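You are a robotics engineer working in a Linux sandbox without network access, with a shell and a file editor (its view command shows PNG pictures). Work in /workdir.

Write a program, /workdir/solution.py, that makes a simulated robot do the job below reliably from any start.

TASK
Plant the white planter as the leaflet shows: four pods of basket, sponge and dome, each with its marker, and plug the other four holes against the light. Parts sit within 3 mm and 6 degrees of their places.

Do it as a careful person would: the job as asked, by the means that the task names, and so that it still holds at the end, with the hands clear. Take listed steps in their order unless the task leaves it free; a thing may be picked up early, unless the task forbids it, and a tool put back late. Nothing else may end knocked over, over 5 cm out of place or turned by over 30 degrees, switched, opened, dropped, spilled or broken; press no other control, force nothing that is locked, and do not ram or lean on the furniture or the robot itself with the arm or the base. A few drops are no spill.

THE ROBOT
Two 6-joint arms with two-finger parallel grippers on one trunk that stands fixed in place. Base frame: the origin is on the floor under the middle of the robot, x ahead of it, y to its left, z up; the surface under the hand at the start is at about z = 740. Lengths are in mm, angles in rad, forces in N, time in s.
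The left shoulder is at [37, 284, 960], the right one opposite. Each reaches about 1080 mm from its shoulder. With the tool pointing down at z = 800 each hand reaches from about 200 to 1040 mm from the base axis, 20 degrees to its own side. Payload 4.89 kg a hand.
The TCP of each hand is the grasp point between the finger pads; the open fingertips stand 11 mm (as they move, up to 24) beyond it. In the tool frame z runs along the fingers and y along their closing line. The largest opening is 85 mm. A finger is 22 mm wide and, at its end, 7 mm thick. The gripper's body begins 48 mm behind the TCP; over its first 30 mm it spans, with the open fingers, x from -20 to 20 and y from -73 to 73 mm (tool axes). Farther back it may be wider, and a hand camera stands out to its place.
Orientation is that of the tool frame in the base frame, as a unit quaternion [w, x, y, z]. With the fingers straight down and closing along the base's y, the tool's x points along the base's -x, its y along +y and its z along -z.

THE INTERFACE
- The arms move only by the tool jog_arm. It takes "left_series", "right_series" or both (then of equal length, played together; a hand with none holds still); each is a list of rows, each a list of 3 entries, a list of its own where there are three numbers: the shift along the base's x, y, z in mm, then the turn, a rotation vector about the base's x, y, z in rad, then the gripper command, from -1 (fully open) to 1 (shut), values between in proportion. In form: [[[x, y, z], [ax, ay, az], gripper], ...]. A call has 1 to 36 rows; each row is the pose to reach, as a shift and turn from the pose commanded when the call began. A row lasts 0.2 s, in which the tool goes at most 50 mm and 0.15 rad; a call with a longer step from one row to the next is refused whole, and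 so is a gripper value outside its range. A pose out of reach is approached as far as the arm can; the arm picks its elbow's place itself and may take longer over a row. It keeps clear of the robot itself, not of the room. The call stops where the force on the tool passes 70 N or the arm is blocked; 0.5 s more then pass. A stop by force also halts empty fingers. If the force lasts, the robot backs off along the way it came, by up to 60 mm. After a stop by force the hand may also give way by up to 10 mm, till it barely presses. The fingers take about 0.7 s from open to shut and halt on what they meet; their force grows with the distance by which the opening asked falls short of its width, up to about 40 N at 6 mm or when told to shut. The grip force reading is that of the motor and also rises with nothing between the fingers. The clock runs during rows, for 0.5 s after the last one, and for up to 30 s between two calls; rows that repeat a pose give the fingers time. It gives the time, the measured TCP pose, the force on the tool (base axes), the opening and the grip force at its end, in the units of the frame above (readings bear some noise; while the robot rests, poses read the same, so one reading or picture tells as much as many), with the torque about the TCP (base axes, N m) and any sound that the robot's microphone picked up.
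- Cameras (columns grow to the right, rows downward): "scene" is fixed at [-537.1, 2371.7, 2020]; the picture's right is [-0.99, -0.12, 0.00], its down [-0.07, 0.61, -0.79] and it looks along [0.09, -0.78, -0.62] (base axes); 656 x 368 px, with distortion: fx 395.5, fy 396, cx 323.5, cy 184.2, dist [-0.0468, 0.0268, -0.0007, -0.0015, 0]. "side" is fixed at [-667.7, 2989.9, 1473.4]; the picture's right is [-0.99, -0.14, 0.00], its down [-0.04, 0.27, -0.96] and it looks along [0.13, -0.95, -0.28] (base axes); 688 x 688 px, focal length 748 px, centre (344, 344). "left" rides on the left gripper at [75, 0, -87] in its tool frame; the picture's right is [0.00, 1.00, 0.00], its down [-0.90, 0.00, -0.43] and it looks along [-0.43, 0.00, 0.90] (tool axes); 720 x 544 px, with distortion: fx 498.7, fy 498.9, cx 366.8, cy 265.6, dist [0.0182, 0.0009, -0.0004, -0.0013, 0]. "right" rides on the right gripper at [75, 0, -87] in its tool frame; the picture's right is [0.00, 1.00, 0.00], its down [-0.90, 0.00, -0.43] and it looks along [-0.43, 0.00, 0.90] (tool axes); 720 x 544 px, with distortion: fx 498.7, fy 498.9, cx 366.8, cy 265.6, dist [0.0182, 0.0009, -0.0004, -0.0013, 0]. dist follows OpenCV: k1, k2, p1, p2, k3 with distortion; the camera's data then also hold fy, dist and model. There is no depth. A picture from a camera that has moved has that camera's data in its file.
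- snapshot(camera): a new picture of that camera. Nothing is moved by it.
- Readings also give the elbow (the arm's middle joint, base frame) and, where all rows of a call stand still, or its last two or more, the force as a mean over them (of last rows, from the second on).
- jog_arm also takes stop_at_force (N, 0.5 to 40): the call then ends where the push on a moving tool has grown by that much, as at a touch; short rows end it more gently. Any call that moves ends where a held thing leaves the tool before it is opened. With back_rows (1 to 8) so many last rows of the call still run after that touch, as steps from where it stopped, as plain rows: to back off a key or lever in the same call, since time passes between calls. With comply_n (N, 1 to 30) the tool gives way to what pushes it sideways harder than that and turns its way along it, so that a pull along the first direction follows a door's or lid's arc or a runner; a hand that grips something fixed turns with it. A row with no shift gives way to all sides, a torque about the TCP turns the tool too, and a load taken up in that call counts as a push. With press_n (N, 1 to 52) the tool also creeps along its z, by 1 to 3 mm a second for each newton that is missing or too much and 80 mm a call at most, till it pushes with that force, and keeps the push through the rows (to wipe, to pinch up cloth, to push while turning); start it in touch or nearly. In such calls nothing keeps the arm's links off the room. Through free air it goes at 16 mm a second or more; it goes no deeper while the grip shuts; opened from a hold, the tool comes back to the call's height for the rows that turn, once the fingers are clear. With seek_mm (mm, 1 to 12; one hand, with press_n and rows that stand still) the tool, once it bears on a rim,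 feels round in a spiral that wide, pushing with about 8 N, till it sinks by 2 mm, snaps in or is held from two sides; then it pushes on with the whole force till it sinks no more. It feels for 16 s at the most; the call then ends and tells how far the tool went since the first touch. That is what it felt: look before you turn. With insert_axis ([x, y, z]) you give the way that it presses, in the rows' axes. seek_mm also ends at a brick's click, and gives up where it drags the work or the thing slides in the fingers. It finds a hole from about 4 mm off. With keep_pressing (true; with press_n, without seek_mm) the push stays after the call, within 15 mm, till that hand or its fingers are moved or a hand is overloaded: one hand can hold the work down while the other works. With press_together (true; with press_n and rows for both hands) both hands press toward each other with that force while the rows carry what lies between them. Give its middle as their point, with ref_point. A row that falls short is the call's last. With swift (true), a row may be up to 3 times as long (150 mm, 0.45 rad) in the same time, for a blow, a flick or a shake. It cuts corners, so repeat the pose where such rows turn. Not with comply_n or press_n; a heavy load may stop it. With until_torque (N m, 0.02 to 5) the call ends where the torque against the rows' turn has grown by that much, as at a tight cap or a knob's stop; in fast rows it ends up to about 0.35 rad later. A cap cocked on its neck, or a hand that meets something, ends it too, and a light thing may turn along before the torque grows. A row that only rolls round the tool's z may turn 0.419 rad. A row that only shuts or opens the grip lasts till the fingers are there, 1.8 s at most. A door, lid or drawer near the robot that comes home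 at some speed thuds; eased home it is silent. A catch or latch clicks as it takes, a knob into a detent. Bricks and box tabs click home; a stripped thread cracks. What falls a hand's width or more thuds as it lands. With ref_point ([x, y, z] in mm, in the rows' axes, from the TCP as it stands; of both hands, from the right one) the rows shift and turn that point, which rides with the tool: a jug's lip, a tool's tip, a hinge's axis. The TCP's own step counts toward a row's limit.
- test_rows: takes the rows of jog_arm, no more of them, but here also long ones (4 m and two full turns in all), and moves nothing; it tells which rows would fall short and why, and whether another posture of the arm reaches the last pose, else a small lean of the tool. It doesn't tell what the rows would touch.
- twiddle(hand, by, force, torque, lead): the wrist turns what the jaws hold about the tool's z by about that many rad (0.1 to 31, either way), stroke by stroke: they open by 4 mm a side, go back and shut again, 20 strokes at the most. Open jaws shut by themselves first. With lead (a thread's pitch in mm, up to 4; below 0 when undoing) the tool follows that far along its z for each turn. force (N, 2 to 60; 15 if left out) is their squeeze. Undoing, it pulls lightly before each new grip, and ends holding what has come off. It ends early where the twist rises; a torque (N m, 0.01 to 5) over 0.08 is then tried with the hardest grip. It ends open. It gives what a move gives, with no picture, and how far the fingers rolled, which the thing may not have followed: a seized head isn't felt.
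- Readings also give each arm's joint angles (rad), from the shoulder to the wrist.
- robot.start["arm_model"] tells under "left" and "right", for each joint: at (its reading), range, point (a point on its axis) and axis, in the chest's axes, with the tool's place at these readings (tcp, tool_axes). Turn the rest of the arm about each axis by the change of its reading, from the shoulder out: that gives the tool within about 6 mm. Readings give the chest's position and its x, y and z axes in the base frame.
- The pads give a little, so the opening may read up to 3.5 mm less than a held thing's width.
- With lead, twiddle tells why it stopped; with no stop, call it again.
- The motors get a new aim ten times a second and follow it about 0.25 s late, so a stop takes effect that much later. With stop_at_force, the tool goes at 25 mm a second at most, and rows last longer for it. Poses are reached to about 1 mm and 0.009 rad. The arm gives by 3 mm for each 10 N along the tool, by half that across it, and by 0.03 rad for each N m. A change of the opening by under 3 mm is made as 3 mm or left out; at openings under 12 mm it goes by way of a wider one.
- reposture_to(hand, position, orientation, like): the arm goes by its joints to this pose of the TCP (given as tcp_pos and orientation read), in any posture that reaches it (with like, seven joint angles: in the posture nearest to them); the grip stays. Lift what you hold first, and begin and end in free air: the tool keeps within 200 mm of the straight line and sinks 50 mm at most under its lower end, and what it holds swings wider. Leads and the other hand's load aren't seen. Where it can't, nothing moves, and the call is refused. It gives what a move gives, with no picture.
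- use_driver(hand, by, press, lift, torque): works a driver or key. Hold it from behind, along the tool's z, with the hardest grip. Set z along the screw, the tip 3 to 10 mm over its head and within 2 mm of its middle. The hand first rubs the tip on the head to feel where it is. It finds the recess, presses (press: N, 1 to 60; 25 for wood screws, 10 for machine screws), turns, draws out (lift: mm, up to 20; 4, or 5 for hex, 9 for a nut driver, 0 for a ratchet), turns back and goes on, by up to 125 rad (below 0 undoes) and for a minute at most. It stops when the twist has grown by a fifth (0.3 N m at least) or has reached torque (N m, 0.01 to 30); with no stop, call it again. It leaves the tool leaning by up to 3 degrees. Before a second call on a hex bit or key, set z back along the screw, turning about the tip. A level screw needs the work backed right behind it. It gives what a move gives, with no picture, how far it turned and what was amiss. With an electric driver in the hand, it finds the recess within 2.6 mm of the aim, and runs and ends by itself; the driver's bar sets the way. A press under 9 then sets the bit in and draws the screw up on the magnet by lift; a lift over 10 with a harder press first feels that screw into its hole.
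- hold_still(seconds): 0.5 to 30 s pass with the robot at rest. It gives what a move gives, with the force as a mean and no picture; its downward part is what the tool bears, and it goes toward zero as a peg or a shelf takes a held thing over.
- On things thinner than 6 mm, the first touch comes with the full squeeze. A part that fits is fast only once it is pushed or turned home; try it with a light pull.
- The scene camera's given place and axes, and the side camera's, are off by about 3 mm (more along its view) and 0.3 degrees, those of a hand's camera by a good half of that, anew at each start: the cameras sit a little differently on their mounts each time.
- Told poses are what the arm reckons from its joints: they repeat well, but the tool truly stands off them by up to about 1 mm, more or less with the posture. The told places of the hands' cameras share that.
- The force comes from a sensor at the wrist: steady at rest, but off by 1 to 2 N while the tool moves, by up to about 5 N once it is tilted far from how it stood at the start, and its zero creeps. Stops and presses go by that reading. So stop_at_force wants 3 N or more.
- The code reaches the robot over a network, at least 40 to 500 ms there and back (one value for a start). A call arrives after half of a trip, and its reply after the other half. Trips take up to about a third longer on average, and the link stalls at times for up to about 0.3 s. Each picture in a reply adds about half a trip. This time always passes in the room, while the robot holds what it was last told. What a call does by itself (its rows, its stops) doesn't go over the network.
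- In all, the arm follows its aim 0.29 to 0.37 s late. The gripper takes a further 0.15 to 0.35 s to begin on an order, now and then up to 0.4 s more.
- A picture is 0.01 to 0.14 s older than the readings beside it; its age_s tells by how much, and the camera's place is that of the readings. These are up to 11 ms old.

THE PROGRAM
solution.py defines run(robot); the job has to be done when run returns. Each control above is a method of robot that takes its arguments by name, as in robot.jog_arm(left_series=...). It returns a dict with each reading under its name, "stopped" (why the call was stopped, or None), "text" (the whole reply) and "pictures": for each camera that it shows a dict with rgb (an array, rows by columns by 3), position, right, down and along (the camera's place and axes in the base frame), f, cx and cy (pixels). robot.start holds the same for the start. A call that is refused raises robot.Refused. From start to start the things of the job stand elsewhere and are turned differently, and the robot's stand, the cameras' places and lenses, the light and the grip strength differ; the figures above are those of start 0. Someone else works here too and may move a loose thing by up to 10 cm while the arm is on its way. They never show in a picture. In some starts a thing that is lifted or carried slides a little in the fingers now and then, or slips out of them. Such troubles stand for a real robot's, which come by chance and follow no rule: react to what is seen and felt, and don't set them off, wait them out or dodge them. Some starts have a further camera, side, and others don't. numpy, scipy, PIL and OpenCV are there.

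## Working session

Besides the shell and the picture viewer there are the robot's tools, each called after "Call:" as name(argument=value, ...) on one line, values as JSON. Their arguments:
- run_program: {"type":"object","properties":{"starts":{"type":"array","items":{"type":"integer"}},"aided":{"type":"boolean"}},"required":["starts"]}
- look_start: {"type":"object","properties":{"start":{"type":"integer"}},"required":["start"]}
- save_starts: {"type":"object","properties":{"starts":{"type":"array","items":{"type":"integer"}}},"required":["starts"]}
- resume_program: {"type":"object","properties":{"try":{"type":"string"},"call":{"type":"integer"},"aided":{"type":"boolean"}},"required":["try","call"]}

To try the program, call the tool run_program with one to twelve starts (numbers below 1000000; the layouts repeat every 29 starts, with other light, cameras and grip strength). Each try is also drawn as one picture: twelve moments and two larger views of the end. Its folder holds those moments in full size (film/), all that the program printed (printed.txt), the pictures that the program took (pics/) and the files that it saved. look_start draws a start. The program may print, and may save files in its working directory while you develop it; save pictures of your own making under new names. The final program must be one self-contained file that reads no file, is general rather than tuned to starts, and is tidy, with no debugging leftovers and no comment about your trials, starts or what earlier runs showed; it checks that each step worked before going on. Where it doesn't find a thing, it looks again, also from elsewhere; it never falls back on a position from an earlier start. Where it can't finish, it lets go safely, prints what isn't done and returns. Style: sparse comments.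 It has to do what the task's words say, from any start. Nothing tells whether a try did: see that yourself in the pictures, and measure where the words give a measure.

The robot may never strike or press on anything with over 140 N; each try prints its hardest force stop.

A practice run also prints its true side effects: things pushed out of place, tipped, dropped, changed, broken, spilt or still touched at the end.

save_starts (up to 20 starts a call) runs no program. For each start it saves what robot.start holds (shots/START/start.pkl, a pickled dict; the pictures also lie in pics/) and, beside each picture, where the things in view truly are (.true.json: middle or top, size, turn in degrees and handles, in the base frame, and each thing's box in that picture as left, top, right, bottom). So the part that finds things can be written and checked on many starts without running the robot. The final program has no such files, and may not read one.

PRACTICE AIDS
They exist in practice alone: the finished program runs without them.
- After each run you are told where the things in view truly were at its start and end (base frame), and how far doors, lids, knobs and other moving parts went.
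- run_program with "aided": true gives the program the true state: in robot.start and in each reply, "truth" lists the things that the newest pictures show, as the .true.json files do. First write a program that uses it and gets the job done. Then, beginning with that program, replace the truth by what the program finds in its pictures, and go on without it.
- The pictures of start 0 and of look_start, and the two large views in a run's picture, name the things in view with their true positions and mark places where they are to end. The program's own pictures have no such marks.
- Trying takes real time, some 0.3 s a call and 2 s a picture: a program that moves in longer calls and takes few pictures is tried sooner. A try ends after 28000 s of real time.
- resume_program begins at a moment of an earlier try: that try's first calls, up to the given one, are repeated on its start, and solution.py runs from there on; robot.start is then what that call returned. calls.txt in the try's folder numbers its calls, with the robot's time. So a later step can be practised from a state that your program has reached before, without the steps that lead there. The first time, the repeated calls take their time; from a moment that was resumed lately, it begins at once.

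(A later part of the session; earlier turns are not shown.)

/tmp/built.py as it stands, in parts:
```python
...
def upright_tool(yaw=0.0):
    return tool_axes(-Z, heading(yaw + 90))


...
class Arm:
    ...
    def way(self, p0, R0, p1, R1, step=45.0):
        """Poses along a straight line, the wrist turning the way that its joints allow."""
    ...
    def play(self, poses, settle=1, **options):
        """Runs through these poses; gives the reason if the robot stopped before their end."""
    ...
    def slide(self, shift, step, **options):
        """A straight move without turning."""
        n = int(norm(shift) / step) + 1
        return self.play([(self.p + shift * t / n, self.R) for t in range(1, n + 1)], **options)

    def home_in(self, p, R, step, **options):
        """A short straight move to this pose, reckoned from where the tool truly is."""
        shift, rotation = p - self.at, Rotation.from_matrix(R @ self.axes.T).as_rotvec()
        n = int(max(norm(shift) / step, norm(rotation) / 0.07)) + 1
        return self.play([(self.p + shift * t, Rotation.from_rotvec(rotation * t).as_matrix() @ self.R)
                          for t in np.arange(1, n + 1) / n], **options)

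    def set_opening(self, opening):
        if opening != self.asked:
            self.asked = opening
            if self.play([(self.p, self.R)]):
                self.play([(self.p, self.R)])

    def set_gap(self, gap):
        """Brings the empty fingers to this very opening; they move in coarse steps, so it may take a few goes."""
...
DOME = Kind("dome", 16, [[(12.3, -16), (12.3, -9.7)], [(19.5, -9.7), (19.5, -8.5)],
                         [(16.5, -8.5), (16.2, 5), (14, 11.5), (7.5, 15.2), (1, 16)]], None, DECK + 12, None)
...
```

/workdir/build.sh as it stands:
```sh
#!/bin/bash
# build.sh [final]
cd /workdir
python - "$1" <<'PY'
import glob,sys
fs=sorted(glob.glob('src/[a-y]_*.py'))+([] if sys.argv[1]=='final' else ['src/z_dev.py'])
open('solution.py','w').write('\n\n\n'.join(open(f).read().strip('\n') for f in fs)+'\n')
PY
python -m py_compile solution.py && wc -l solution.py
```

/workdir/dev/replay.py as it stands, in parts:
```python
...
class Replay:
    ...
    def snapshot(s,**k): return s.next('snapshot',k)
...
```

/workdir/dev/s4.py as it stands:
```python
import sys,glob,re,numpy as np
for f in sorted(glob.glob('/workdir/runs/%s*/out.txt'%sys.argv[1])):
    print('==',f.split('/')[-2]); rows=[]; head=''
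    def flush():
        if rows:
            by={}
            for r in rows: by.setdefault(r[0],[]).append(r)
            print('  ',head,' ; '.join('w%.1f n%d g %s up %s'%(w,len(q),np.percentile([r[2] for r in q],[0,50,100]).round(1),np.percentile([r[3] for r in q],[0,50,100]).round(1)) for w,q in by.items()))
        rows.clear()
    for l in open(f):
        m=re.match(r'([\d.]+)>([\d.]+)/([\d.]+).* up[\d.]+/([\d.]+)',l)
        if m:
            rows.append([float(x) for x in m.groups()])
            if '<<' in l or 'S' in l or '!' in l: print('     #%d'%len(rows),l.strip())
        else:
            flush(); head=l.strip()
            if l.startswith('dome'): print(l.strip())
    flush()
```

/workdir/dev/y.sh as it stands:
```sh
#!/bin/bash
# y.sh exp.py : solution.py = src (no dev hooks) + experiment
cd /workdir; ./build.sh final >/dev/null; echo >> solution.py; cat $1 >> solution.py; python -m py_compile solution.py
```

```bash
cd /workdir && cut -c1-150 runs/034_start146/out.txt | awk 'NR<3 || NR%1==0' | sed 's/ask //; s/mode /m/' | head -150
```

```text
['stopped', 'text', 'every row is in reach', 'truth', 'pictures']every row is in reach
basket [473. 251. 773.]
41.0 m0 w0 52.4  1.4:41.6/1.0 2.5:41.6/1.4 3.6:41.6/0.6 4.6:41.6/0.8 5.7:41.6/1.4
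41.0 m1 w0 51.7  1.3:41.6/2.0 2.4:41.6/1.8 3.4:41.6/2.3 4.5:41.6/1.8 5.6:41.6/2.0
41.0 m0 w0 52.8  1.4:41.6/2.1 2.5:41.6/2.1 3.5:41.6/2.4 4.6:41.6/2.7 5.7:41.6/2.3
41.0 m1 w0 52.8  1.4:41.6/1.8 2.4:41.6/2.5 3.5:41.6/1.5 4.6:41.6/1.8 5.7:41.6/2.6
41.0 m0 w0 52.8  1.3:41.6/2.6 2.4:41.6/2.3 3.5:41.6/2.0 4.6:41.6/2.3 5.7:41.6/2.9
41.0 m1 w0 52.8  1.3:41.6/2.2 2.4:41.6/2.4 3.5:41.6/1.9 4.5:41.6/2.3 5.6:41.6/2.6
41.0 m0 w0 52.8  1.3:41.6/2.8 2.4:41.6/3.1 3.5:41.6/2.4 4.6:41.6/2.4 5.6:41.6/2.8
41.0 m1 w0 52.8  1.3:41.6/2.5 2.4:41.6/2.5 3.4:41.6/2.1 4.5:41.6/2.7 5.6:41.6/2.3
41.0 m0 w0 52.8  1.4:41.6/1.8 2.4:41.6/2.2 3.5:41.6/2.7 4.6:41.6/2.4 5.6:41.6/2.6
41.0 m1 w0 52.8  1.1:41.6/2.2 2.2:41.6/2.1 3.3:41.6/2.3 4.4:41.6/2.1 5.4:41.6/2.0
41.0 m0 w0 52.8  1.4:41.6/1.6 2.4:41.6/1.8 3.5:41.6/2.1 4.6:41.6/2.3 5.6:41.6/2.6
41.0 m1 w0 52.8  1.3:41.6/2.2 2.4:41.6/2.0 3.4:41.6/2.5 4.5:41.6/2.1 5.6:41.6/2.2
40.5 m0 w0 52.8  1.2:41.6/22.4 2.2:41.6/22.0 3.3:41.6/22.2 4.4:41.6/22.5 5.4:41.6/22.1
40.5 m1 w0 51.7  1.1:41.6/22.2 2.2:41.6/22.7 3.3:41.6/22.0 4.4:41.6/22.1 5.4:41.6/22.6
40.5 m0 w0 51.7  1.3:41.6/22.1 2.4:41.6/22.3 3.4:41.6/22.1 4.5:41.6/22.7 5.6:41.6/22.6
40.5 m1 w0 51.7  1.4:41.6/22.4 2.4:41.6/22.3 3.5:41.6/21.6 4.6:41.6/22.6 5.6:41.6/21.8
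40.5 m0 w0 51.7  1.3:41.6/22.3 2.4:41.6/22.6 3.5:41.6/21.8 4.6:41.6/21.9 5.7:41.6/21.7
40.5 m1 w0 51.7  1.2:41.6/22.4 2.2:41.6/21.9 3.3:41.6/21.5 4.4:41.6/22.2 5.4:41.6/21.8
40.5 m0 w0 51.7  1.5:41.6/21.5 2.6:41.6/22.3 3.6:41.6/22.4 4.7:41.6/22.0 5.8:41.6/22.3
40.5 m1 w0 51.7  1.6:41.6/22.6 2.6:41.6/22.2 3.7:41.6/22.1 4.8:41.6/22.0 5.8:41.6/22.3
40.5 m0 w0 51.7  1.5:41.6/22.1 2.6:41.6/23.0 3.7:41.6/22.1 4.7:41.6/22.6 5.8:41.6/22.1
40.5 m1 w0 51.7  1.4:41.6/22.2 2.5:41.6/22.3 3.5:41.6/22.2 4.6:41.6/22.3 5.7:41.6/22.0
40.5 m0 w0 51.7  1.4:41.6/22.2 2.5:41.6/21.9 3.6:41.6/22.4 4.7:41.6/22.2 5.7:41.6/22.0
40.5 m1 w0 51.7  1.3:41.6/22.2 2.4:41.6/22.4 3.4:41.6/22.2 4.5:41.6/22.2 5.5:41.6/22.7
40.0 m0 w0 51.7  1.3:41.6/17.7 2.4:41.6/17.7 3.5:41.6/17.3 4.6:41.6/18.1 5.6:41.6/18.0
40.0 m1 w0 51.9  1.5:41.6/18.0 2.6:41.6/17.5 3.7:41.6/17.6 4.7:41.6/18.2 5.8:41.6/17.1
40.0 m0 w0 51.9  1.8:41.6/17.2 2.9:41.6/17.3 4.0:41.6/17.6 5.1:41.6/17.5 6.2:41.6/17.8
40.0 m1 w0 51.9  1.6:41.6/17.1 2.6:41.6/17.6 3.7:41.6/17.5 4.8:41.6/17.3 5.9:41.6/17.7
40.0 m0 w0 51.9  1.5:41.6/17.6 2.6:41.6/16.9 3.7:41.6/17.7 4.8:41.6/17.1 5.8:41.6/17.5
40.0 m1 w0 51.9  1.5:41.6/17.2 2.6:41.6/17.5 3.7:41.6/17.1 4.7:41.6/17.7 5.8:41.6/17.8
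40.0 m0 w0 51.9  1.6:41.6/17.2 2.7:41.6/17.4 3.7:41.6/17.1 4.8:41.6/17.6 5.9:41.6/17.5
40.0 m1 w0 51.9  1.6:41.6/18.3 2.6:41.6/16.8 3.7:41.6/17.3 4.7:41.6/17.1 5.8:41.6/17.5
40.0 m0 w0 51.9  1.3:41.6/17.2 2.4:41.6/17.7 3.4:41.6/17.2 4.5:41.6/17.8 5.6:41.6/17.3
40.0 m1 w0 51.9  1.5:41.6/17.5 2.5:41.6/17.9 3.6:41.6/17.5 4.7:41.6/17.6 5.7:41.6/17.1
40.0 m0 w0 51.9  1.5:41.6/17.6 2.6:41.6/17.6 3.7:41.6/17.9 4.7:41.6/17.1 5.8:41.6/17.8
40.0 m1 w0 51.9  1.5:41.6/17.3 2.6:41.6/17.7 3.6:41.6/18.0 4.7:41.6/17.7 5.8:41.6/17.3
39.5 m0 w0 51.9  1.5:41.6/17.4 2.6:41.6/17.5 3.7:41.6/17.7 4.7:41.6/17.8 5.8:41.6/17.9
39.5 m1 w0 51.9  1.5:41.6/17.5 2.6:41.6/17.3 3.7:41.6/17.8 4.8:41.6/17.4 5.8:41.6/18.0
39.5 m0 w0 51.9  1.5:41.6/17.4 2.6:41.6/17.0 3.6:41.6/17.1 4.7:41.6/17.7 5.8:41.6/17.2
39.5 m1 w0 51.9  1.4:41.6/17.4 2.5:41.6/17.3 3.5:41.6/17.6 4.6:41.6/17.4 5.7:41.6/17.1
39.5 m0 w0 51.9  1.8:41.6/17.6 2.8:41.6/17.5 3.9:41.6/17.7 5.0:41.6/17.4 6.0:41.6/17.5
39.5 m1 w0 51.9  1.3:41.6/18.0 2.5:41.6/17.5 3.5:41.6/17.6 4.6:41.6/17.4 5.7:41.6/17.3
39.5 m0 w0 51.9  1.6:41.6/17.3 2.6:41.6/17.6 3.7:41.6/17.5 4.8:41.6/17.3 5.9:41.6/17.0
39.5 m1 w0 51.9  1.7:41.6/17.4 2.8:41.6/17.1 3.9:41.6/17.1 4.9:41.6/17.0 6.0:41.6/17.6
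39.5 m0 w0 51.9  1.3:41.6/17.4 2.4:41.6/17.9 3.5:41.6/17.7 4.5:41.6/17.6 5.6:41.6/17.7
39.5 m1 w0 51.9  1.6:41.6/17.4 2.7:41.6/17.8 3.7:41.6/17.7 4.8:41.6/17.4 5.9:41.6/17.5
39.5 m0 w0 51.9  1.6:41.6/17.7 2.6:41.6/17.7 3.7:41.6/17.4 4.8:41.6/17.8 5.9:41.6/17.4
39.5 m1 w0 51.9  1.4:41.6/17.6 2.5:41.6/17.6 3.5:41.6/17.1 4.6:41.6/17.3 5.7:41.6/18.3
39.0 m0 w0 51.9  1.8:41.6/17.9 2.8:41.6/18.0 3.9:41.6/17.5 5.0:41.6/17.0 6.1:41.6/17.6
39.0 m1 w0 51.9  1.5:41.6/17.8 2.6:41.6/17.6 3.7:41.6/17.4 4.8:41.6/17.9 5.8:41.6/17.3
39.0 m0 w0 51.9  1.3:41.6/17.5 2.4:41.6/17.5 3.5:41.6/17.3 4.5:41.6/18.2 5.6:41.6/18.0
39.0 m1 w0 51.9  1.4:41.6/17.5 2.5:41.6/18.2 3.5:41.6/17.7 4.6:41.6/17.7 5.7:41.6/17.4
39.0 m0 w0 51.9  1.6:41.6/17.8 2.6:41.6/17.7 3.7:41.6/17.7 4.8:41.6/17.5 5.8:41.6/18.0
39.0 m1 w0 51.9  1.6:41.6/17.4 2.6:41.6/17.9 3.7:41.6/17.9 4.7:41.6/17.4 5.8:41.6/17.7
39.0 m0 w0 51.9  1.5:41.6/17.7 2.6:41.6/17.5 3.7:41.6/17.9 4.7:41.6/18.0 5.8:41.6/17.9
39.0 m1 w0 51.9  1.6:41.6/17.6 2.7:41.6/17.7 3.8:41.6/18.1 4.8:41.6/17.3 5.9:41.6/17.4
39.0 m0 w0 51.9  1.4:41.6/18.0 2.5:41.6/17.7 3.5:41.6/18.0 4.6:41.6/17.2 5.7:41.6/17.4
39.0 m1 w0 51.9  1.6:41.6/17.7 2.6:41.6/17.6 3.7:41.6/17.8 4.7:41.6/17.9 5.8:41.6/17.7
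39.0 m0 w0 51.9  1.3:41.6/17.3 2.4:41.6/17.6 3.4:41.6/17.6 4.5:41.6/17.8 5.6:41.6/17.6
39.0 m1 w0 51.9  1.4:41.6/17.8 2.4:41.6/17.9 3.5:41.6/17.0 4.6:41.6/17.9 5.6:41.6/17.4
38.5 m0 w0 51.9  1.5:41.6/17.7 2.6:41.6/17.6 3.7:41.6/18.4 4.7:41.6/17.6 5.8:41.6/17.0
38.5 m1 w0 51.9  1.3:41.6/17.4 2.4:41.6/17.4 3.4:41.6/17.5 4.7:41.6/17.7 5.7:41.6/16.9
38.5 m0 w0 51.9  1.5:41.6/17.7 2.6:41.6/18.0 3.6:41.6/17.9 4.7:41.6/17.7 5.8:41.6/18.3
38.5 m1 w0 51.9  1.2:41.6/17.6 2.2:41.6/17.5 3.3:41.6/17.4 4.4:41.6/17.8 5.4:41.6/17.9
38.5 m0 w0 51.9  1.5:41.6/18.0 2.6:41.6/17.8 3.7:41.6/17.5 4.7:41.6/17.4 5.8:41.6/17.3
38.5 m1 w0 51.9  1.5:41.6/18.1 2.6:41.6/17.5 3.7:41.6/18.0 4.7:41.6/17.6 5.8:41.6/17.4
38.5 m0 w0 51.9  1.3:41.6/17.7 2.4:41.6/18.1 3.5:41.6/17.3 4.5:41.6/17.6 5.6:41.6/17.6
38.5 m1 w0 51.9  1.5:41.6/18.0 2.6:41.6/17.3 3.7:41.6/17.3 4.8:41.6/17.6 5.9:41.6/17.8
38.5 m0 w0 51.9  1.6:41.6/17.3 2.6:41.6/17.9 3.7:41.6/17.6 4.8:41.6/17.6 6.0:41.6/17.4
38.5 m1 w0 51.9  1.6:41.6/17.2 2.6:41.6/18.1 3.7:41.6/17.5 4.8:41.6/17.1 5.8:41.6/17.1
38.5 m0 w0 51.9  1.5:41.6/17.8 2.6:41.6/18.4 3.7:41.6/18.2 4.7:41.6/17.4 5.8:41.6/16.9
38.5 m1 w0 51.9  1.7:41.6/17.3 2.8:41.6/17.1 3.8:41.6/17.1 4.9:41.6/17.7 6.0:41.6/17.3
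['stopped', 'text', 'every row is in reach', 'truth', 'pictures']every row is in reach
pod dome [ 479. -260.  765.]
31.3 m0 w0 41.6  2.4:33.2/3.1 3.5:33.2/3.4 4.6:33.2/3.6 5.6:33.2/3.4 6.7:33.2/3.2
31.3 m1 w0 42.9  2.3:29.7/15.7S 3.3:31.7/0.1! 4.4:31.7/0.0 5.5:31.7/0.0 6.6:31.7/0.1
pod dome [ 551. -233.  765.]
30.3 m0 w0 48.0  5.8:37.2/0.5 6.9:37.2/1.3 7.9:37.2/1.6 9.0:37.2/1.1 10.0:37.2/1.1
30.3 m1 w0 42.0  1.4:29.9/0.1 2.4:29.9/0.1 3.5:29.9/0.0 4.6:29.9/0.1 5.7:29.9/0.0
30.3 m0 w0 42.0  1.2:29.9/0.1 2.4:29.9/0.0 3.4:29.9/0.1 4.5:29.9/0.1 5.6:29.9/0.2
30.3 m1 w0 42.0  1.4:29.9/0.0 2.5:29.9/0.1 3.5:29.9/0.0 4.6:29.9/0.0 5.7:29.9/0.1
30.3 m0 w0 42.0  1.4:29.9/0.0 2.4:29.9/0.1 3.5:29.9/0.0 4.6:29.9/0.0 5.7:29.9/0.1
30.3 m1 w0 42.0  1.3:29.9/0.0 2.4:29.9/0.1 3.5:29.9/0.1 4.6:29.9/0.1 5.6:29.9/0.0
30.3 m0 w0 42.0  1.3:29.9/0.1 2.4:29.9/0.0 3.5:29.9/0.0 4.5:29.9/0.1 5.6:29.9/0.0
30.3 m1 w0 42.0  1.3:29.9/0.0 2.4:29.9/0.2 3.4:29.9/0.2 4.5:29.9/0.0 5.6:29.9/0.1
30.3 m0 w0 42.0  1.4:29.9/0.1 2.4:29.9/0.1 3.5:29.9/0.1 4.6:29.9/0.1 5.6:29.9/0.0
30.3 m1 w0 42.0  1.3:29.9/0.1 2.4:29.9/0.1 3.4:29.9/0.0 4.5:29.9/0.0 5.6:29.9/0.1
30.3 m0 w0 42.0  1.4:29.9/0.1 2.5:29.9/0.1 3.5:29.9/0.1 4.6:29.9/0.0 5.7:29.9/0.1
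30.3 m1 w0 42.0  1.4:29.9/0.0 2.4:29.9/0.0 3.5:29.9/0.2 4.6:29.9/0.0 5.7:29.9/0.0
30.3 m0 w0 42.0  1.3:29.9/0.0 2.4:29.9/0.0 3.5:29.9/0.1 4.6:29.9/0.0 5.7:29.9/0.1
30.3 m1 w0 42.0  1.6:29.9/0.0 2.6:29.9/0.1 3.7:29.9/0.1 4.8:29.9/0.0 5.9:29.9/0.0
30.3 m0 w0 42.0  1.3:29.9/0.0 2.4:29.9/0.0 3.5:29.9/0.1 4.6:29.9/0.1 5.7:29.9/0.0
30.3 m1 w0 42.0  1.3:29.9/0.1 2.4:29.9/0.1 3.5:29.9/0.1 4.6:29.9/0.1 5.7:29.9/0.1
30.3 m0 w0 42.0  1.2:29.9/0.1 2.2:29.9/0.0 3.3:29.9/0.1 4.4:29.9/0.0 5.5:29.9/0.0
30.3 m1 w0 42.0  1.3:29.9/0.1 2.4:29.9/0.0 3.5:29.9/0.1 4.6:29.9/0.1 5.6:29.9/0.0
30.3 m0 w0 42.0  1.3:29.9/0.0 2.6:29.9/0.2 3.7:29.9/0.1 4.7:29.9/0.0 5.8:29.9/0.0
30.3 m1 w0 42.0  1.3:29.9/0.0 2.4:29.9/0.1 3.4:29.9/0.1 4.5:29.9/0.0 5.6:29.9/0.2
30.3 m0 w0 42.0  1.2:29.9/0.1 2.2:29.9/0.1 3.3:29.9/0.2 4.4:29.9/0.2 5.4:29.9/0.1
30.3 m1 w0 42.0  1.3:29.9/0.0 2.4:29.9/0.1 3.5:29.9/0.1 4.5:29.9/0.1 5.6:29.9/0.2
30.3 m0 w0 42.0  1.3:29.9/0.0 2.4:29.9/0.1 3.4:29.9/0.0 4.5:29.9/0.1 5.6:29.9/0.0
30.3 m1 w0 42.0  1.4:29.9/0.1 2.5:29.9/0.0 3.5:29.9/0.0 4.6:29.9/0.0 5.7:29.9/0.0
30.3 m0 w0 42.0  1.3:29.9/0.1 2.4:29.9/0.1 3.5:29.9/0.0 4.6:29.9/0.0 5.6:29.9/0.1
30.3 m1 w0 42.0  1.3:29.9/0.0 2.4:29.9/0.0 3.5:29.9/0.0 4.6:29.9/0.2 5.7:29.9/0.0
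30.3 m0 w0 42.0  1.3:29.9/0.1 2.4:29.9/0.0 3.5:29.9/0.0 4.5:29.9/0.0 5.6:29.9/0.0
30.3 m1 w0 42.0  1.3:29.9/0.0 2.4:29.9/0.0 3.4:29.9/0.1 4.5:29.9/0.0 5.6:29.9/0.1
30.3 m0 w0 42.0  1.4:29.9/0.1 2.5:29.9/0.0 3.5:29.9/0.1 4.6:29.9/0.0 5.7:29.9/0.2
30.3 m1 w0 42.0  1.1:29.9/0.0 2.2:29.9/0.0 3.3:29.9/0.1 4.3:29.9/0.1 5.4:29.9/0.0
30.3 m0 w0 42.0  1.4:29.9/0.0 2.4:29.9/0.1 3.5:29.9/0.1 4.6:29.9/0.2 5.6:29.9/0.0
30.3 m1 w0 42.0  1.3:29.9/0.1 2.4:29.9/0.0 3.4:29.9/0.0 4.5:29.9/0.0 5.6:29.9/0.0
30.3 m0 w0 42.0  1.4:29.9/0.0 2.5:29.9/0.1 3.5:29.9/0.1 4.6:29.9/0.1 5.7:29.9/0.0
30.3 m1 w0 42.0  1.3:29.9/0.1 2.4:29.9/0.0 3.4:29.9/0.0 4.5:29.9/0.0 5.8:29.9/0.0
30.3 m0 w0 42.0  1.4:29.9/0.1 2.4:29.9/0.1 3.5:29.9/0.1 4.6:29.9/0.0 5.6:29.9/0.0
30.3 m1 w0 42.0  1.3:29.9/0.1 2.4:29.9/0.0 3.4:29.9/0.0 4.5:29.9/0.1 5.6:29.9/0.2
30.3 m0 w0 42.0  1.4:29.9/0.0 2.4:29.9/0.0 3.5:29.9/0.1 4.6:29.9/0.0 5.8:29.9/0.2
30.3 m1 w0 42.0  1.3:29.9/0.2 2.5:29.9/0.0 3.6:29.9/0.1 4.6:29.9/0.1 5.7:29.9/0.0
30.3 m0 w0 42.0  1.3:29.9/0.0 2.4:29.9/0.1 3.5:29.9/0.0 4.6:29.9/0.1 5.6:29.9/0.0
30.3 m1 w0 42.0  1.3:29.9/0.0 2.4:29.9/0.2 3.5:29.9/0.0 4.6:29.9/0.0 5.6:29.9/0.2
```

```bash
cd /workdir && cat > dev/e_d6.py <<'E'
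def run(robot):
    out=[]; g=lambda a:1-a/42.5; rng=np.random.default_rng(1)
    try:
        side='left'; arm=Arm(robot,side)
        arm.play(arm.way(arm.p,arm.R,np.array([560,230,1100.]),upright_tool()))
        T=robot.snapshot(camera=side)['truth']; T=T['things'] if isinstance(T,dict) else T
        def row(a,n=1):
            o=robot.jog_arm(**{side+'_series':[[[0,0,0],[0,0,0],g(a)]]*n}); return o[side+'_grip_width'],o[side+'_gripper_force']
        for d in (.8,1.0,1.2,1.4,1.6,1.8,2.1,-.8,-1.0,-1.2,-1.4,-1.6,-1.8,-2.1):
            L=[]
            for a in (32.5,32.7,33):
                row(45); w=row(a)[0]; r=[row(w+d,2)[0] for _ in range(3)]; L.append('%.1f>'%w+','.join('%.1f'%x for x in r))
            out.append('empty %+.1f '%d+'  '.join(L))
        t=[t for t in T if t['name']=='pod basket' and t['tilt']<2][0]; c=np.array(t['centre']); arm.asked=52
        arm.play(arm.way(arm.p,arm.R,c+100*Z,upright_tool()),settle=2); arm.home_in(c+36.2*Z,upright_tool(),8,settle=2)
        for s in (-1,-1,1,1):
            row(52); L=[]
            for a in 41+s*np.arange(0,3.1,.25):
                w,f=row(a,2); L.append('%.2f:%.1f/%.1f'%(a,w,f))
                if f>8 or w>42.5: break
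            out.append('basket '+' '.join(L))
        row(52); arm.slide(80*Z,20); arm.play(arm.way(arm.p,arm.R,arm.rest,upright_tool()))

        arm=Arm(robot,'right')
        arm.play(arm.way(arm.p,arm.R,np.array([560,-280,1100.]),upright_tool()))
        T=robot.snapshot(camera='right')['truth']; T=T['things'] if isinstance(T,dict) else T
        last={'crack':0,'t':0,'dt':0}; f=robot.jog_arm
        class R:
            Refused=robot.Refused
            def jog_arm(s,**k):
                o=f(**k); last['crack']+='crack' in o['text']; last['dt']=o['time']-last['t']; last['t']=o['time']; return o
        arm.robot=R()
        for k,t in enumerate([t for t in T if t['name']=='pod dome' and t['tilt']<2]):
            c=np.array(t['centre']); last['crack']=0
            arm.play(arm.way(arm.p,arm.R,c+80*Z,upright_tool()),settle=2); out.append('dome %s'%c)
            arm.set_gap(32.4); w0=arm.opening; arm.asked=w0+.7; out.append('gap %.1f ask %.2f'%(w0,arm.asked))
            for i in range(50):
                R0=upright_tool(rng.uniform(-20,20)); e=np.r_[rng.normal(size=2)*.6,0]
                arm.home_in(c+e+(23.4+15)*Z,R0,8); w1=arm.opening
                s=arm.home_in(c+e+(23.4-5.0)*Z,R0,2,stop_at_force=8)
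                o='%.1f>%.1f/%.1f F%.1f dt%.1f%s'%(w1,arm.opening,arm.squeeze,arm.force[2],last['dt'],'S' if s else '')
                ev=abs(arm.opening-w0-.6)>1.1 or last['crack'] or arm.squeeze>4
                p=arm.p; s=arm.play([(p+d*Z,arm.R) for d in (2,6,12,20,12,6,2,0.5)])
                o+=' up%.1f/%.1f%s%s'%(arm.opening,arm.squeeze,'S' if s else '','!'*last['crack']); out.append(o+' <<<<'*bool(ev))
                arm.set_opening(42.); arm.home_in(c+(23.4+20)*Z,upright_tool(),8); c=c+e*[0,1,0]*.8*(abs(c[1]+e[1]-t['centre'][1])<1.2)
                if ev or last['crack']: break
                arm.set_opening(32.4)
                if abs(arm.opening-32.45)>.41: arm.set_gap(32.4)
                w0=arm.opening; arm.asked=w0+.7
            arm.slide(60*Z,20)
    finally: open('out.txt','w').write('\n'.join(out)+'\n')
E
dev/y.sh dev/e_d6.py
```

```text
(no output)
```

Call:
run_program(starts=[146,142], aided=true)

```text
start 146: the program ran to its end; ended at 1935 s after 1082 calls; force stops 0; side effects: none; picture: runs/035_start146/film.png
truly, at the start (base frame, mm): white planter middle [546.0, 10.0, 787.0], turned -81.0 degrees; pod basket middle [359.0, 188.0, 755.0], turned -42.0 degrees; sown peat sponge middle [449.0, 360.0, 768.0], turned -55.0 degrees; basil marker middle [404.0, -398.0, 794.0], turned -91.0 degrees; pod basket middle [473.0, 251.0, 773.0], turned -90.0 degrees; sown peat sponge middle [488.0, 382.0, 750.0], turned -157.0 degrees; pod dome middle [479.0, -260.0, 765.0], turned -91.0 degrees; hole plug middle [477.0, -333.0, 759.0], turned -66.0 degrees; dill marker middle [475.0, -400.0, 794.0], turned -91.0 degrees; pod basket middle [545.0, 251.0, 773.0], turned -90.0 degrees; sown peat sponge middle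 [545.0, 326.0, 768.0], turned -90.0 degrees; pod dome middle [551.0, -233.0, 765.0], turned -69.0 degrees; hole plug middle [549.0, -334.0, 759.0], turned -41.0 degrees; thyme marker middle [547.0, -401.0, 794.0], turned -91.0 degrees; pod basket middle [617.0, 251.0, 773.0], turned -90.0 degrees; sown peat sponge middle [617.0, 326.0, 768.0], turned -90.0 degrees
truly, at the end (base frame, mm): white planter middle [546.0, 10.0, 787.0], turned -81.0 degrees; pod basket middle [359.0, 188.0, 755.0], turned -42.0 degrees; sown peat sponge middle [449.0, 360.0, 768.0], turned -55.0 degrees; basil marker middle [404.0, -398.0, 794.0], turned -91.0 degrees; pod basket middle [473.0, 251.0, 773.0], turned -90.0 degrees; sown peat sponge middle [488.0, 382.0, 750.0], turned -157.0 degrees; pod dome middle [474.0, -262.0, 765.0], turned -92.0 degrees; hole plug middle [477.0, -333.0, 759.0], turned -66.0 degrees; dill marker middle [476.0, -400.0, 794.0], turned -91.0 degrees; pod basket middle [545.0, 251.0, 773.0], turned -90.0 degrees; sown peat sponge middle [545.0, 326.0, 768.0], turned -90.0 degrees; pod dome middle [547.0, -231.0, 765.0], turned -62.0 degrees; hole plug middle [549.0, -334.0, 759.0], turned -41.0 degrees; thyme marker middle [548.0, -401.0, 794.0], turned -91.0 degrees; pod basket middle [617.0, 251.0, 773.0], turned -90.0 degrees; sown peat sponge middle [617.0, 326.0, 768.0], turned -90.0 degrees

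start 142: the program ran to its end; ended at 2523 s after 1412 calls; force stops 0; side effects: none; picture: runs/035_start142/film.png
truly, at the start (base frame, mm): white planter middle [702.0, 11.0, 787.0], turned -79.0 degrees; pod basket middle [496.0, 188.0, 755.0], turned 167.0 degrees; sown peat sponge middle [489.0, 349.0, 750.0], turned -92.0 degrees; pod dome middle [507.0, -165.0, 756.0], turned -108.0 degrees; hole plug middle [543.0, -335.0, 759.0], turned -90.0 degrees; pod basket middle [623.0, 251.0, 773.0], turned -90.0 degrees; sown peat sponge middle [603.0, 386.0, 750.0], turned 180.0 degrees; pod dome middle [600.0, -235.0, 765.0], turned -113.0 degrees; hole plug middle [615.0, -334.0, 759.0], turned -65.0 degrees; dill marker middle [615.0, -401.0, 794.0], turned -90.0 degrees; pod basket middle [695.0, 251.0, 773.0], turned -90.0 degrees; sown peat sponge middle [695.0, 326.0, 768.0], turned -90.0 degrees; pod dome middle [686.0, -261.0, 765.0], turned -90.0 degrees; hole plug middle [687.0, -334.0, 759.0], turned -40.0 degrees; thyme marker middle [687.0, -401.0, 794.0], turned -90.0 degrees; pod basket middle [767.0, 251.0, 773.0], turned -90.0 degrees
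truly, at the end (base frame, mm): white planter middle [702.0, 11.0, 787.0], turned -79.0 degrees; pod basket middle [496.0, 188.0, 755.0], turned 167.0 degrees; sown peat sponge middle [489.0, 349.0, 750.0], turned -92.0 degrees; pod dome middle [502.0, -167.0, 756.0], turned -118.0 degrees; pod basket middle [623.0, 251.0, 773.0], turned -90.0 degrees; sown peat sponge middle [603.0, 386.0, 750.0], turned 180.0 degrees; pod dome middle [592.0, -232.0, 765.0], turned -86.0 degrees; hole plug middle [615.0, -334.0, 759.0], turned -65.0 degrees; pod basket middle [695.0, 251.0, 773.0], turned -90.0 degrees; sown peat sponge middle [695.0, 326.0, 768.0], turned -90.0 degrees; pod dome middle [684.0, -261.0, 765.0], turned -91.0 degrees; hole plug middle [687.0, -334.0, 759.0], turned -40.0 degrees; thyme marker middle [687.0, -401.0, 794.0], turned -90.0 degrees; pod basket middle [767.0, 251.0, 773.0], turned -90.0 degrees; sown peat sponge middle [767.0, 326.0, 768.0], turned -90.0 degrees; pod dome middle [756.0, -232.0, 765.0], turned -66.0 degrees
```

```bash
cd /workdir && grep -E "^empty|^basket" runs/035_start146/out.txt | cut -c1-200; grep -E "^basket" runs/035_start142/out.txt | cut -c1-200; python dev/s4.py 035 | cut -c1-300; grep -h -o "dt[0-9.]*" runs/035*/out.txt | sort | uniq -c
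```

```text
empty +0.8 32.3>32.3,32.3,32.3  33.2>33.2,33.2,33.2  33.2>33.2,33.2,33.2
empty +1.0 32.3>32.3,32.3,32.3  33.2>33.2,33.2,33.2  33.2>33.2,33.2,33.2
empty +1.2 32.3>32.3,32.3,32.3  33.2>33.2,33.2,33.2  33.2>33.2,33.2,33.2
empty +1.4 32.3>32.3,32.3,32.3  33.2>33.2,33.2,33.2  33.2>33.2,33.2,33.2
empty +1.6 32.3>32.3,32.3,32.3  33.2>33.2,33.2,33.2  33.2>33.2,33.2,33.2
empty +1.8 32.3>35.2,35.2,35.2  32.3>35.2,35.2,35.2  33.2>33.2,33.2,33.2
empty +2.1 32.3>35.2,35.2,35.2  32.3>35.2,35.2,35.2  33.2>36.3,36.3,36.3
empty -0.8 32.3>32.3,32.3,32.3  32.3>32.3,32.3,32.3  33.7>33.7,33.7,33.7
empty -1.0 32.3>32.3,32.3,32.3  32.3>32.3,32.3,32.3  33.7>33.7,33.7,33.7
empty -1.2 32.3>32.3,32.3,32.3  32.3>32.3,32.3,32.3  33.7>33.7,33.7,33.7
empty -1.4 32.3>32.3,32.3,32.3  32.3>32.3,32.3,32.3  33.7>33.7,33.7,33.7
empty -1.6 32.3>32.3,32.3,32.3  32.3>32.3,32.3,32.3  33.2>33.2,33.2,33.2
empty -1.8 32.3>29.3,29.3,29.3  32.3>32.3,32.3,32.3  33.2>30.4,30.4,30.4
empty -2.1 32.3>29.3,29.3,29.3  32.3>29.3,29.3,29.3  33.2>30.4,30.4,30.4
basket 41.00:41.6/0.9 40.75:41.6/0.8 40.50:41.6/22.5
basket 41.00:41.6/2.1 40.75:41.6/1.7 40.50:41.6/22.1
basket 41.00:41.6/1.7 41.25:41.6/1.5 41.50:41.6/1.2 41.75:41.6/1.5 42.00:41.6/2.0 42.25:41.6/2.3 42.50:41.6/2.0 42.75:41.6/1.9 43.00:41.6/2.3 43.25:41.6/1.1 43.50:44.9/0.1
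basket 41.00:41.6/2.1 41.25:41.6/2.6 41.50:41.6/2.2 41.75:41.6/2.3 42.00:41.6/2.2 42.25:41.6/2.1 42.50:41.6/2.1 42.75:41.6/1.9 43.00:41.6/2.1 43.25:41.6/2.4 43.50:44.9/0.0
basket 41.00:41.4/0.8 40.75:41.4/0.8 40.50:41.4/23.1
basket 41.00:41.4/1.9 40.75:41.4/1.7 40.50:41.4/23.7
basket 41.00:42.2/1.9 41.25:42.2/1.7 41.50:42.2/2.2 41.75:42.2/2.3 42.00:42.2/2.7 42.25:42.2/2.2 42.50:42.2/2.5 42.75:42.2/2.3 43.00:42.2/2.0 43.25:42.2/1.8 43.50:44.8/0.1
basket 41.00:42.2/2.3 41.25:42.2/2.4 41.50:42.2/2.2 41.75:42.2/2.7 42.00:42.2/1.9 42.25:42.2/1.6 42.50:42.2/2.4 42.75:42.2/2.4 43.00:42.2/3.1 43.25:42.2/2.7 43.50:44.8/0.0
== 035_start142
dome [ 507. -165.  756.]
   gap 32.7 ask 33.40 w32.7 n19 g [0.6 1.1 1.9] up [0.5 1.  1.5] ; w32.3 n31 g [0.5 1.6 2.5] up [0.5 1.5 2.4]
dome [ 600. -235.  765.]
     #34 32.7>32.7/0.1 F1.0 dt1.8S up32.7/0.1
   gap 32.7 ask 33.40 w32.7 n22 g [0.1 0.9 1.6] up [0.1 1.  1.9] ; w32.3 n28 g [0.6 1.4 3. ] up [0.4 1.2 2.6]
dome [ 686. -261.  765.]
   gap 32.3 ask 33.00 w32.3 n26 g [0.7 1.3 2.7] up [0.5 1.3 2.2] ; w32.7 n24 g [0.2 1.  1.9] up [0.4 1.1 1.6]
== 035_start146
dome [ 479. -260.  765.]
   gap 32.3 ask 33.00 w32.3 n31 g [0.5 1.5 2.3] up [0.6 1.3 2.2] ; w32.8 n17 g [0.1 0.9 1.9] up [0.4 1.  1.7] ; w31.9 n2 g [1.5 1.6 1.8] up [1.6 1.8 1.9]
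dome [ 551. -233.  765.]
   gap 32.3 ask 33.00 w32.3 n30 g [0.7 1.5 2.3] up [0.6 1.3 2. ] ; w32.8 n19 g [0.5 0.9 1.6] up [0.  1.  1.5] ; w31.9 n1 g [1.2 1.2 1.2] up [1.3 1.3 1.3]
      1 dt1.8
      4 dt2.8
     81 dt2.9
     24 dt3.0
    103 dt3.1
     35 dt3.2
      2 dt3.3
```

```bash
cd /workdir
cat > dev/e_d7.py <<'E'
def run(robot):
    out=[]; rng=np.random.default_rng(1)
    try:
        arm=Arm(robot,'right')
        arm.play(arm.way(arm.p,arm.R,np.array([560,-280,1100.]),upright_tool()))
        T=robot.snapshot(camera='right')['truth']; T=T['things'] if isinstance(T,dict) else T
        last={'crack':0,'t':0,'dt':0}; f=robot.jog_arm
        class R:
            Refused=robot.Refused
            def jog_arm(s,**k):
                o=f(**k); last['crack']+='crack' in o['text']; last['dt']=o['time']-last['t']; last['t']=o['time']; return o
        arm.robot=R()
        for k,t in enumerate([t for t in T if t['name']=='pod dome' and t['tilt']<2]):
          c=np.array(t['centre']); last['crack']=0; ev=0
          arm.asked=48.; arm.play(arm.way(arm.p,arm.R,c+80*Z,upright_tool()),settle=2); out.append('dome %s'%c)
          for first,tip in ((32.3,-5.5),(38.0,-13))[:1+(c[2]<760)]:
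            out.append('gap %.1f'%first)
            for i in range(36):
                R0=upright_tool(rng.uniform(-20,20)); e=np.r_[rng.normal(size=2)*.9,0]
                arm.set_opening(first+15+rng.uniform(0,1))
                arm.home_in(c+e+(23.4+tip)*Z,R0,8); gap=first; L=[]
                for j in range(4):
                    if j: arm.set_opening(gap+7)
                    arm.set_opening(gap+3); w1=arm.opening; g1=arm.squeeze; arm.set_opening(w1-2.1); L.append('%.1f/%.1f-%.1f/%.1f'%(w1,g1,arm.opening,arm.squeeze))
                    if arm.squeeze>.8: break
                    gap=w1-4
                o='%.1f>%.1f/%.1f dt%.1f n%d'%(w1-3,arm.opening,arm.squeeze,last['dt'],len(L))
                ev=abs(arm.opening-first-.5)>1.3 or last['crack'] or arm.squeeze>5.5
                arm.asked=arm.opening+.5
                p=arm.p; s=arm.play([(p+d*Z,arm.R) for d in (2,6,12,20,12,6,2,0.5)])
                o+=' up%.1f/%.1f%s%s'%(arm.opening,arm.squeeze,'S' if s else '','!'*last['crack']); out.append(o+' '+' '.join(L)+' <<<<'*bool(ev))
                if c[2]<760: c=c+e*[0,1,0]*.9
                if ev or last['crack']: break
            arm.set_opening(48.)
            if ev: break
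          arm.slide(60*Z,20)
    finally: open('out.txt','w').write('\n'.join(out)+'\n')
E
dev/y.sh dev/e_d7.py
```

```text
(no output)
```

Call:
run_program(starts=[142,140], aided=true)

```text
start 142: the program ran to its end; ended at 693 s after 418 calls; force stops 0; side effects: pl dome broken; pl dome broken; picture: runs/036_start142/film.png
truly, at the start (base frame, mm): white planter middle [702.0, 11.0, 787.0], turned -79.0 degrees; pod basket middle [496.0, 188.0, 755.0], turned 167.0 degrees; sown peat sponge middle [489.0, 349.0, 750.0], turned -92.0 degrees; pod dome middle [507.0, -165.0, 756.0], turned -108.0 degrees; hole plug middle [543.0, -335.0, 759.0], turned -90.0 degrees; pod basket middle [623.0, 251.0, 773.0], turned -90.0 degrees; sown peat sponge middle [603.0, 386.0, 750.0], turned 180.0 degrees; pod dome middle [600.0, -235.0, 765.0], turned -113.0 degrees; hole plug middle [615.0, -334.0, 759.0], turned -65.0 degrees; dill marker middle [615.0, -401.0, 794.0], turned -90.0 degrees; pod basket middle [695.0, 251.0, 773.0], turned -90.0 degrees; sown peat sponge middle [695.0, 326.0, 768.0], turned -90.0 degrees; pod dome middle [686.0, -261.0, 765.0], turned -90.0 degrees; hole plug middle [687.0, -334.0, 759.0], turned -40.0 degrees; thyme marker middle [687.0, -401.0, 794.0], turned -90.0 degrees; pod basket middle [767.0, 251.0, 773.0], turned -90.0 degrees
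truly, at the end (base frame, mm): white planter middle [702.0, 11.0, 787.0], turned -79.0 degrees; pod basket middle [496.0, 188.0, 755.0], turned 167.0 degrees; sown peat sponge middle [489.0, 349.0, 750.0], turned -92.0 degrees; pod dome middle [507.0, -163.0, 756.0], turned -111.0 degrees; pod basket middle [623.0, 251.0, 773.0], turned -90.0 degrees; sown peat sponge middle [603.0, 386.0, 750.0], turned 180.0 degrees; pod dome middle [598.0, -236.0, 765.0], turned -112.0 degrees; hole plug middle [615.0, -334.0, 759.0], turned -65.0 degrees; pod basket middle [695.0, 251.0, 773.0], turned -90.0 degrees; sown peat sponge middle [695.0, 326.0, 768.0], turned -90.0 degrees; pod dome middle [686.0, -261.0, 765.0], turned -88.0 degrees; hole plug middle [687.0, -334.0, 759.0], turned -40.0 degrees; pod basket middle [767.0, 251.0, 773.0], turned -90.0 degrees; sown peat sponge middle [767.0, 326.0, 768.0], turned -90.0 degrees; pod dome middle [756.0, -232.0, 765.0], turned -66.0 degrees; hole plug middle [759.0, -333.0, 759.0], turned -15.0 degrees

start 140: the program ran to its end; ended at 753 s after 380 calls; force stops 0; side effects: none; picture: runs/036_start140/film.png
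truly, at the start (base frame, mm): white planter middle [697.0, 3.0, 787.0], turned -90.0 degrees; pod basket middle [570.0, 275.0, 773.0], turned 108.0 degrees; sown peat sponge middle [621.0, 360.0, 768.0], turned -48.0 degrees; pod dome middle [561.0, -221.0, 765.0], turned -17.0 degrees; hole plug middle [546.0, -324.0, 755.0], turned -8.0 degrees; basil marker middle [598.0, -385.0, 794.0], turned -91.0 degrees; pod basket middle [673.0, 251.0, 773.0], turned -90.0 degrees; sown peat sponge middle [673.0, 326.0, 768.0], turned -90.0 degrees; pod dome middle [668.0, -192.0, 759.0], turned 77.0 degrees; hole plug middle [658.0, -282.0, 759.0], turned -179.0 degrees; dill marker middle [670.0, -387.0, 794.0], turned -91.0 degrees; pod basket middle [762.0, 217.0, 773.0], turned 61.0 degrees; sown peat sponge middle [727.0, 297.0, 768.0], turned -122.0 degrees; pod dome middle [745.0, -248.0, 765.0], turned -91.0 degrees; hole plug middle [743.0, -321.0, 759.0], turned -41.0 degrees; thyme marker middle [742.0, -388.0, 794.0], turned -91.0 degrees
truly, at the end (base frame, mm): white planter middle [697.0, 3.0, 787.0], turned -90.0 degrees; pod basket middle [570.0, 275.0, 773.0], turned 108.0 degrees; sown peat sponge middle [621.0, 360.0, 768.0], turned -48.0 degrees; pod dome middle [563.0, -221.0, 765.0], turned -7.0 degrees; hole plug middle [545.0, -324.0, 755.0], turned -8.0 degrees; basil marker middle [598.0, -385.0, 794.0], turned -91.0 degrees; pod basket middle [673.0, 251.0, 773.0], turned -90.0 degrees; sown peat sponge middle [673.0, 326.0, 768.0], turned -90.0 degrees; pod dome middle [668.0, -191.0, 759.0], turned 77.0 degrees; hole plug middle [658.0, -282.0, 759.0], turned -179.0 degrees; dill marker middle [670.0, -387.0, 794.0], turned -91.0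 degrees; pod basket middle [762.0, 217.0, 773.0], turned 61.0 degrees; sown peat sponge middle [727.0, 297.0, 768.0], turned -122.0 degrees; pod dome middle [745.0, -247.0, 765.0], turned -86.0 degrees; hole plug middle [743.0, -321.0, 759.0], turned -41.0 degrees; thyme marker middle [742.0, -388.0, 794.0], turned -91.0 degrees
```

```bash
cd /workdir && for f in runs/036*/out.txt; do echo == $f; grep -n -E "^dome|^gap|<<|!|S" $f | cut -c1-200; done; sed -n 3,14p runs/036_start142/out.txt | cut -c1-160
```

```text
== runs/036_start140/out.txt
1:dome [ 561. -221.  765.]
2:gap 32.3
39:dome [ 745. -248.  765.]
40:gap 32.3
== runs/036_start142/out.txt
1:dome [ 507. -165.  756.]
2:gap 32.3
12:30.1>30.8/1.4 dt1.7 n3 up30.8/1.2! 35.3/0.1-35.3/0.0 34.6/0.2-31.9/0.1 33.1/0.0-30.8/1.4 <<<<
13:dome [ 600. -235.  765.]
14:gap 32.3
51:dome [ 686. -261.  765.]
52:gap 32.3
71:29.3>30.0/0.9 dt1.1 n3 up30.0/1.0! 35.3/0.1-35.3/0.1 33.8/0.0-31.2/0.1 32.3/0.1-30.0/0.9 <<<<
32.3>33.1/2.1 dt1.7 n1 up33.1/1.1 35.3/0.0-33.1/2.1
32.0>32.7/1.9 dt1.1 n1 up32.7/1.8 35.0/0.0-32.7/1.9
32.7>33.4/1.3 dt1.1 n1 up33.4/1.7 35.7/0.0-33.4/1.3
32.3>33.1/1.1 dt1.1 n1 up33.1/1.5 35.3/0.0-33.1/1.1
32.0>33.1/2.4 dt1.8 n1 up33.1/2.0 35.0/0.0-33.1/2.4
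32.0>33.1/2.4 dt1.8 n1 up33.1/2.7 35.0/0.0-33.1/2.4
32.0>32.7/2.5 dt1.1 n1 up32.7/1.5 35.0/0.0-32.7/2.5
32.7>33.4/1.2 dt1.1 n1 up33.4/1.3 35.7/0.1-33.4/1.2
32.3>33.1/2.5 dt1.7 n1 up33.1/2.0 35.3/0.0-33.1/2.5
30.1>30.8/1.4 dt1.7 n3 up30.8/1.2! 35.3/0.1-35.3/0.0 34.6/0.2-31.9/0.1 33.1/0.0-30.8/1.4 <<<<
dome [ 600. -235.  765.]
gap 32.3
```

```bash
cd /workdir && for r in 026_start104 026_start119 027_start106 027_start124; do echo == $r; grep -E "examine pod do|w39|release pod do|took ask3[5-8]" runs/$r/dev.txt | grep -v "took ask36.0" | cut -c1-130 | head -14; done; grep -n "DOME" src/e_parts.py | head; sed -n 1,60p src/e_parts.py
```

```text
== 026_start104
[302 686] plan c15.5 w39 open54 tool tilt 32 lean 150 twist -3 site None 0.2s
[393 887] plan c9.7 w39 open54 tool tilt 37 lean 60 twist -106 site None 0.2s
[400 900] took ask37.5 w38.0 f1.6 [ 8.2 -0.  11.2]
[433 982] plan c15.4 w39.5 open54 tool tilt 17 lean 150 twist -52 site None 0.3s
== 026_start119
[278 674] plan c13.5 w39 open54 tool tilt 32 lean 80 twist 77 site None 0.2s
[328 796] plan c12.3 w39.5 open54 tool tilt 25 lean 60 twist 14 site None 0.3s
[407 989] plan c12.0 w39.5 open54 tool tilt 24 lean 60 twist 13 site None 0.2s
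== 027_start106
== 027_start124
8:DOME = Kind("dome", 16, [[(12.3, -16), (12.3, -9.7)], [(19.5, -9.7), (19.5, -8.5)],
15:ROUND = (BASKET, DOME, PLUG)
16:KINDS = {kind.name: kind for kind in (BASKET, SPONGE, DOME, PLUG, *MARKERS)}
347:    return PLUG if np.median(shown) < -0.45 else BASKET if np.percentile(shown, 80) > 0.38 else DOME
# ---------------------------------------------------------------- parts

# profile: convex pieces as (radius, height) about the part's middle; plate: the fin or flag as (half width, from, to);
# seat: height of the middle once in place; hue: a marker's colour as (pale, green).
Kind = namedtuple("Kind", "name half profile plate seat hue")
BASKET = Kind("basket", 24, [[(10.25, -24), (14.75, 21.5)], [(20.75, 21.5), (20.75, 24)]], None, DECK - 21.5, None)
SPONGE = Kind("sponge", 19, [[(8, -19), (11.75, 19)]], None, DECK - 25, None)
DOME = Kind("dome", 16, [[(12.3, -16), (12.3, -9.7)], [(19.5, -9.7), (19.5, -8.5)],
                         [(16.5, -8.5), (16.2, 5), (14, 11.5), (7.5, 15.2), (1, 16)]], None, DECK + 12, None)
PLUG = Kind("plug", 10, [[(13.5, -10), (13.5, -2.6)], [(19.4, -2.6), (19.4, -1)]], (12.5, -1, 9.5), DECK + 3.5, None)
MARKERS = [Kind(name + " marker", 43, [[(1.5, -43), (3.25, -36), (3.25, -15)], [(5.5, -15), (5.5, -12.5)],
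                                       [(2.5, -12.5), (2.5, 22)]], (14, 22, 43), DECK + 15, hue)
           for name, hue in (("basil", (-0.28, 0.95)), ("dill", (-1.0, 0.76)), ("thyme", (0.62, -0.82)),
                             ("mint", (-1.25, 0.19)))]
ROUND = (BASKET, DOME, PLUG)
KINDS = {kind.name: kind for kind in (BASKET, SPONGE, DOME, PLUG, *MARKERS)}
RING = circle(28)


def pieces_of(kind, cut):
    """The convex pieces of a part as point sets, without what lies below the cut."""
    pieces = []
    for piece in kind.profile:
        radii, heights = np.transpose(piece)
        if heights[-1] > cut:
            heights_left = np.unique(np.maximum(heights, cut))
            pieces.append(np.vstack([RING * np.interp(h, heights, radii) + h * Z for h in heights_left]))
    if kind.plate:
        half, low, high = kind.plate
        arch = [[half * x, side, low + (high - low) * y] for x, y, _ in circle(16)[:9] for side in (-1.2, 1.2)]
        pieces.append(np.array(arch) if kind is PLUG else box_corners((-half, -1.5, low), (half, 1.5, high)))
    return pieces


def corner_distance(a, b):
    """The signed distance from a square corner, given those from its two faces."""
    return np.hypot(np.maximum(a, 0), np.maximum(b, 0)) + np.minimum(np.maximum(a, b), 0)


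class Part:
    """A part's middle p and its axes R; cut is the height up to which it is sunk in a hole."""

    def __init__(self, kind, p, R, cut=-99.0):
        self.kind, self.p, self.R, self.cut = kind, np.array(p, float), R, cut
        self.pieces = pieces_of(kind, cut)
        self.misfit = 0.0

    def moved(self, p, R):
        other = copy.copy(self)
        other.p, other.R = p, R
        return other

    @property
    def axis(self):
        return self.R[:, 2]

    @property
    def tilt(self):
        return angle(self.axis, Z)
```

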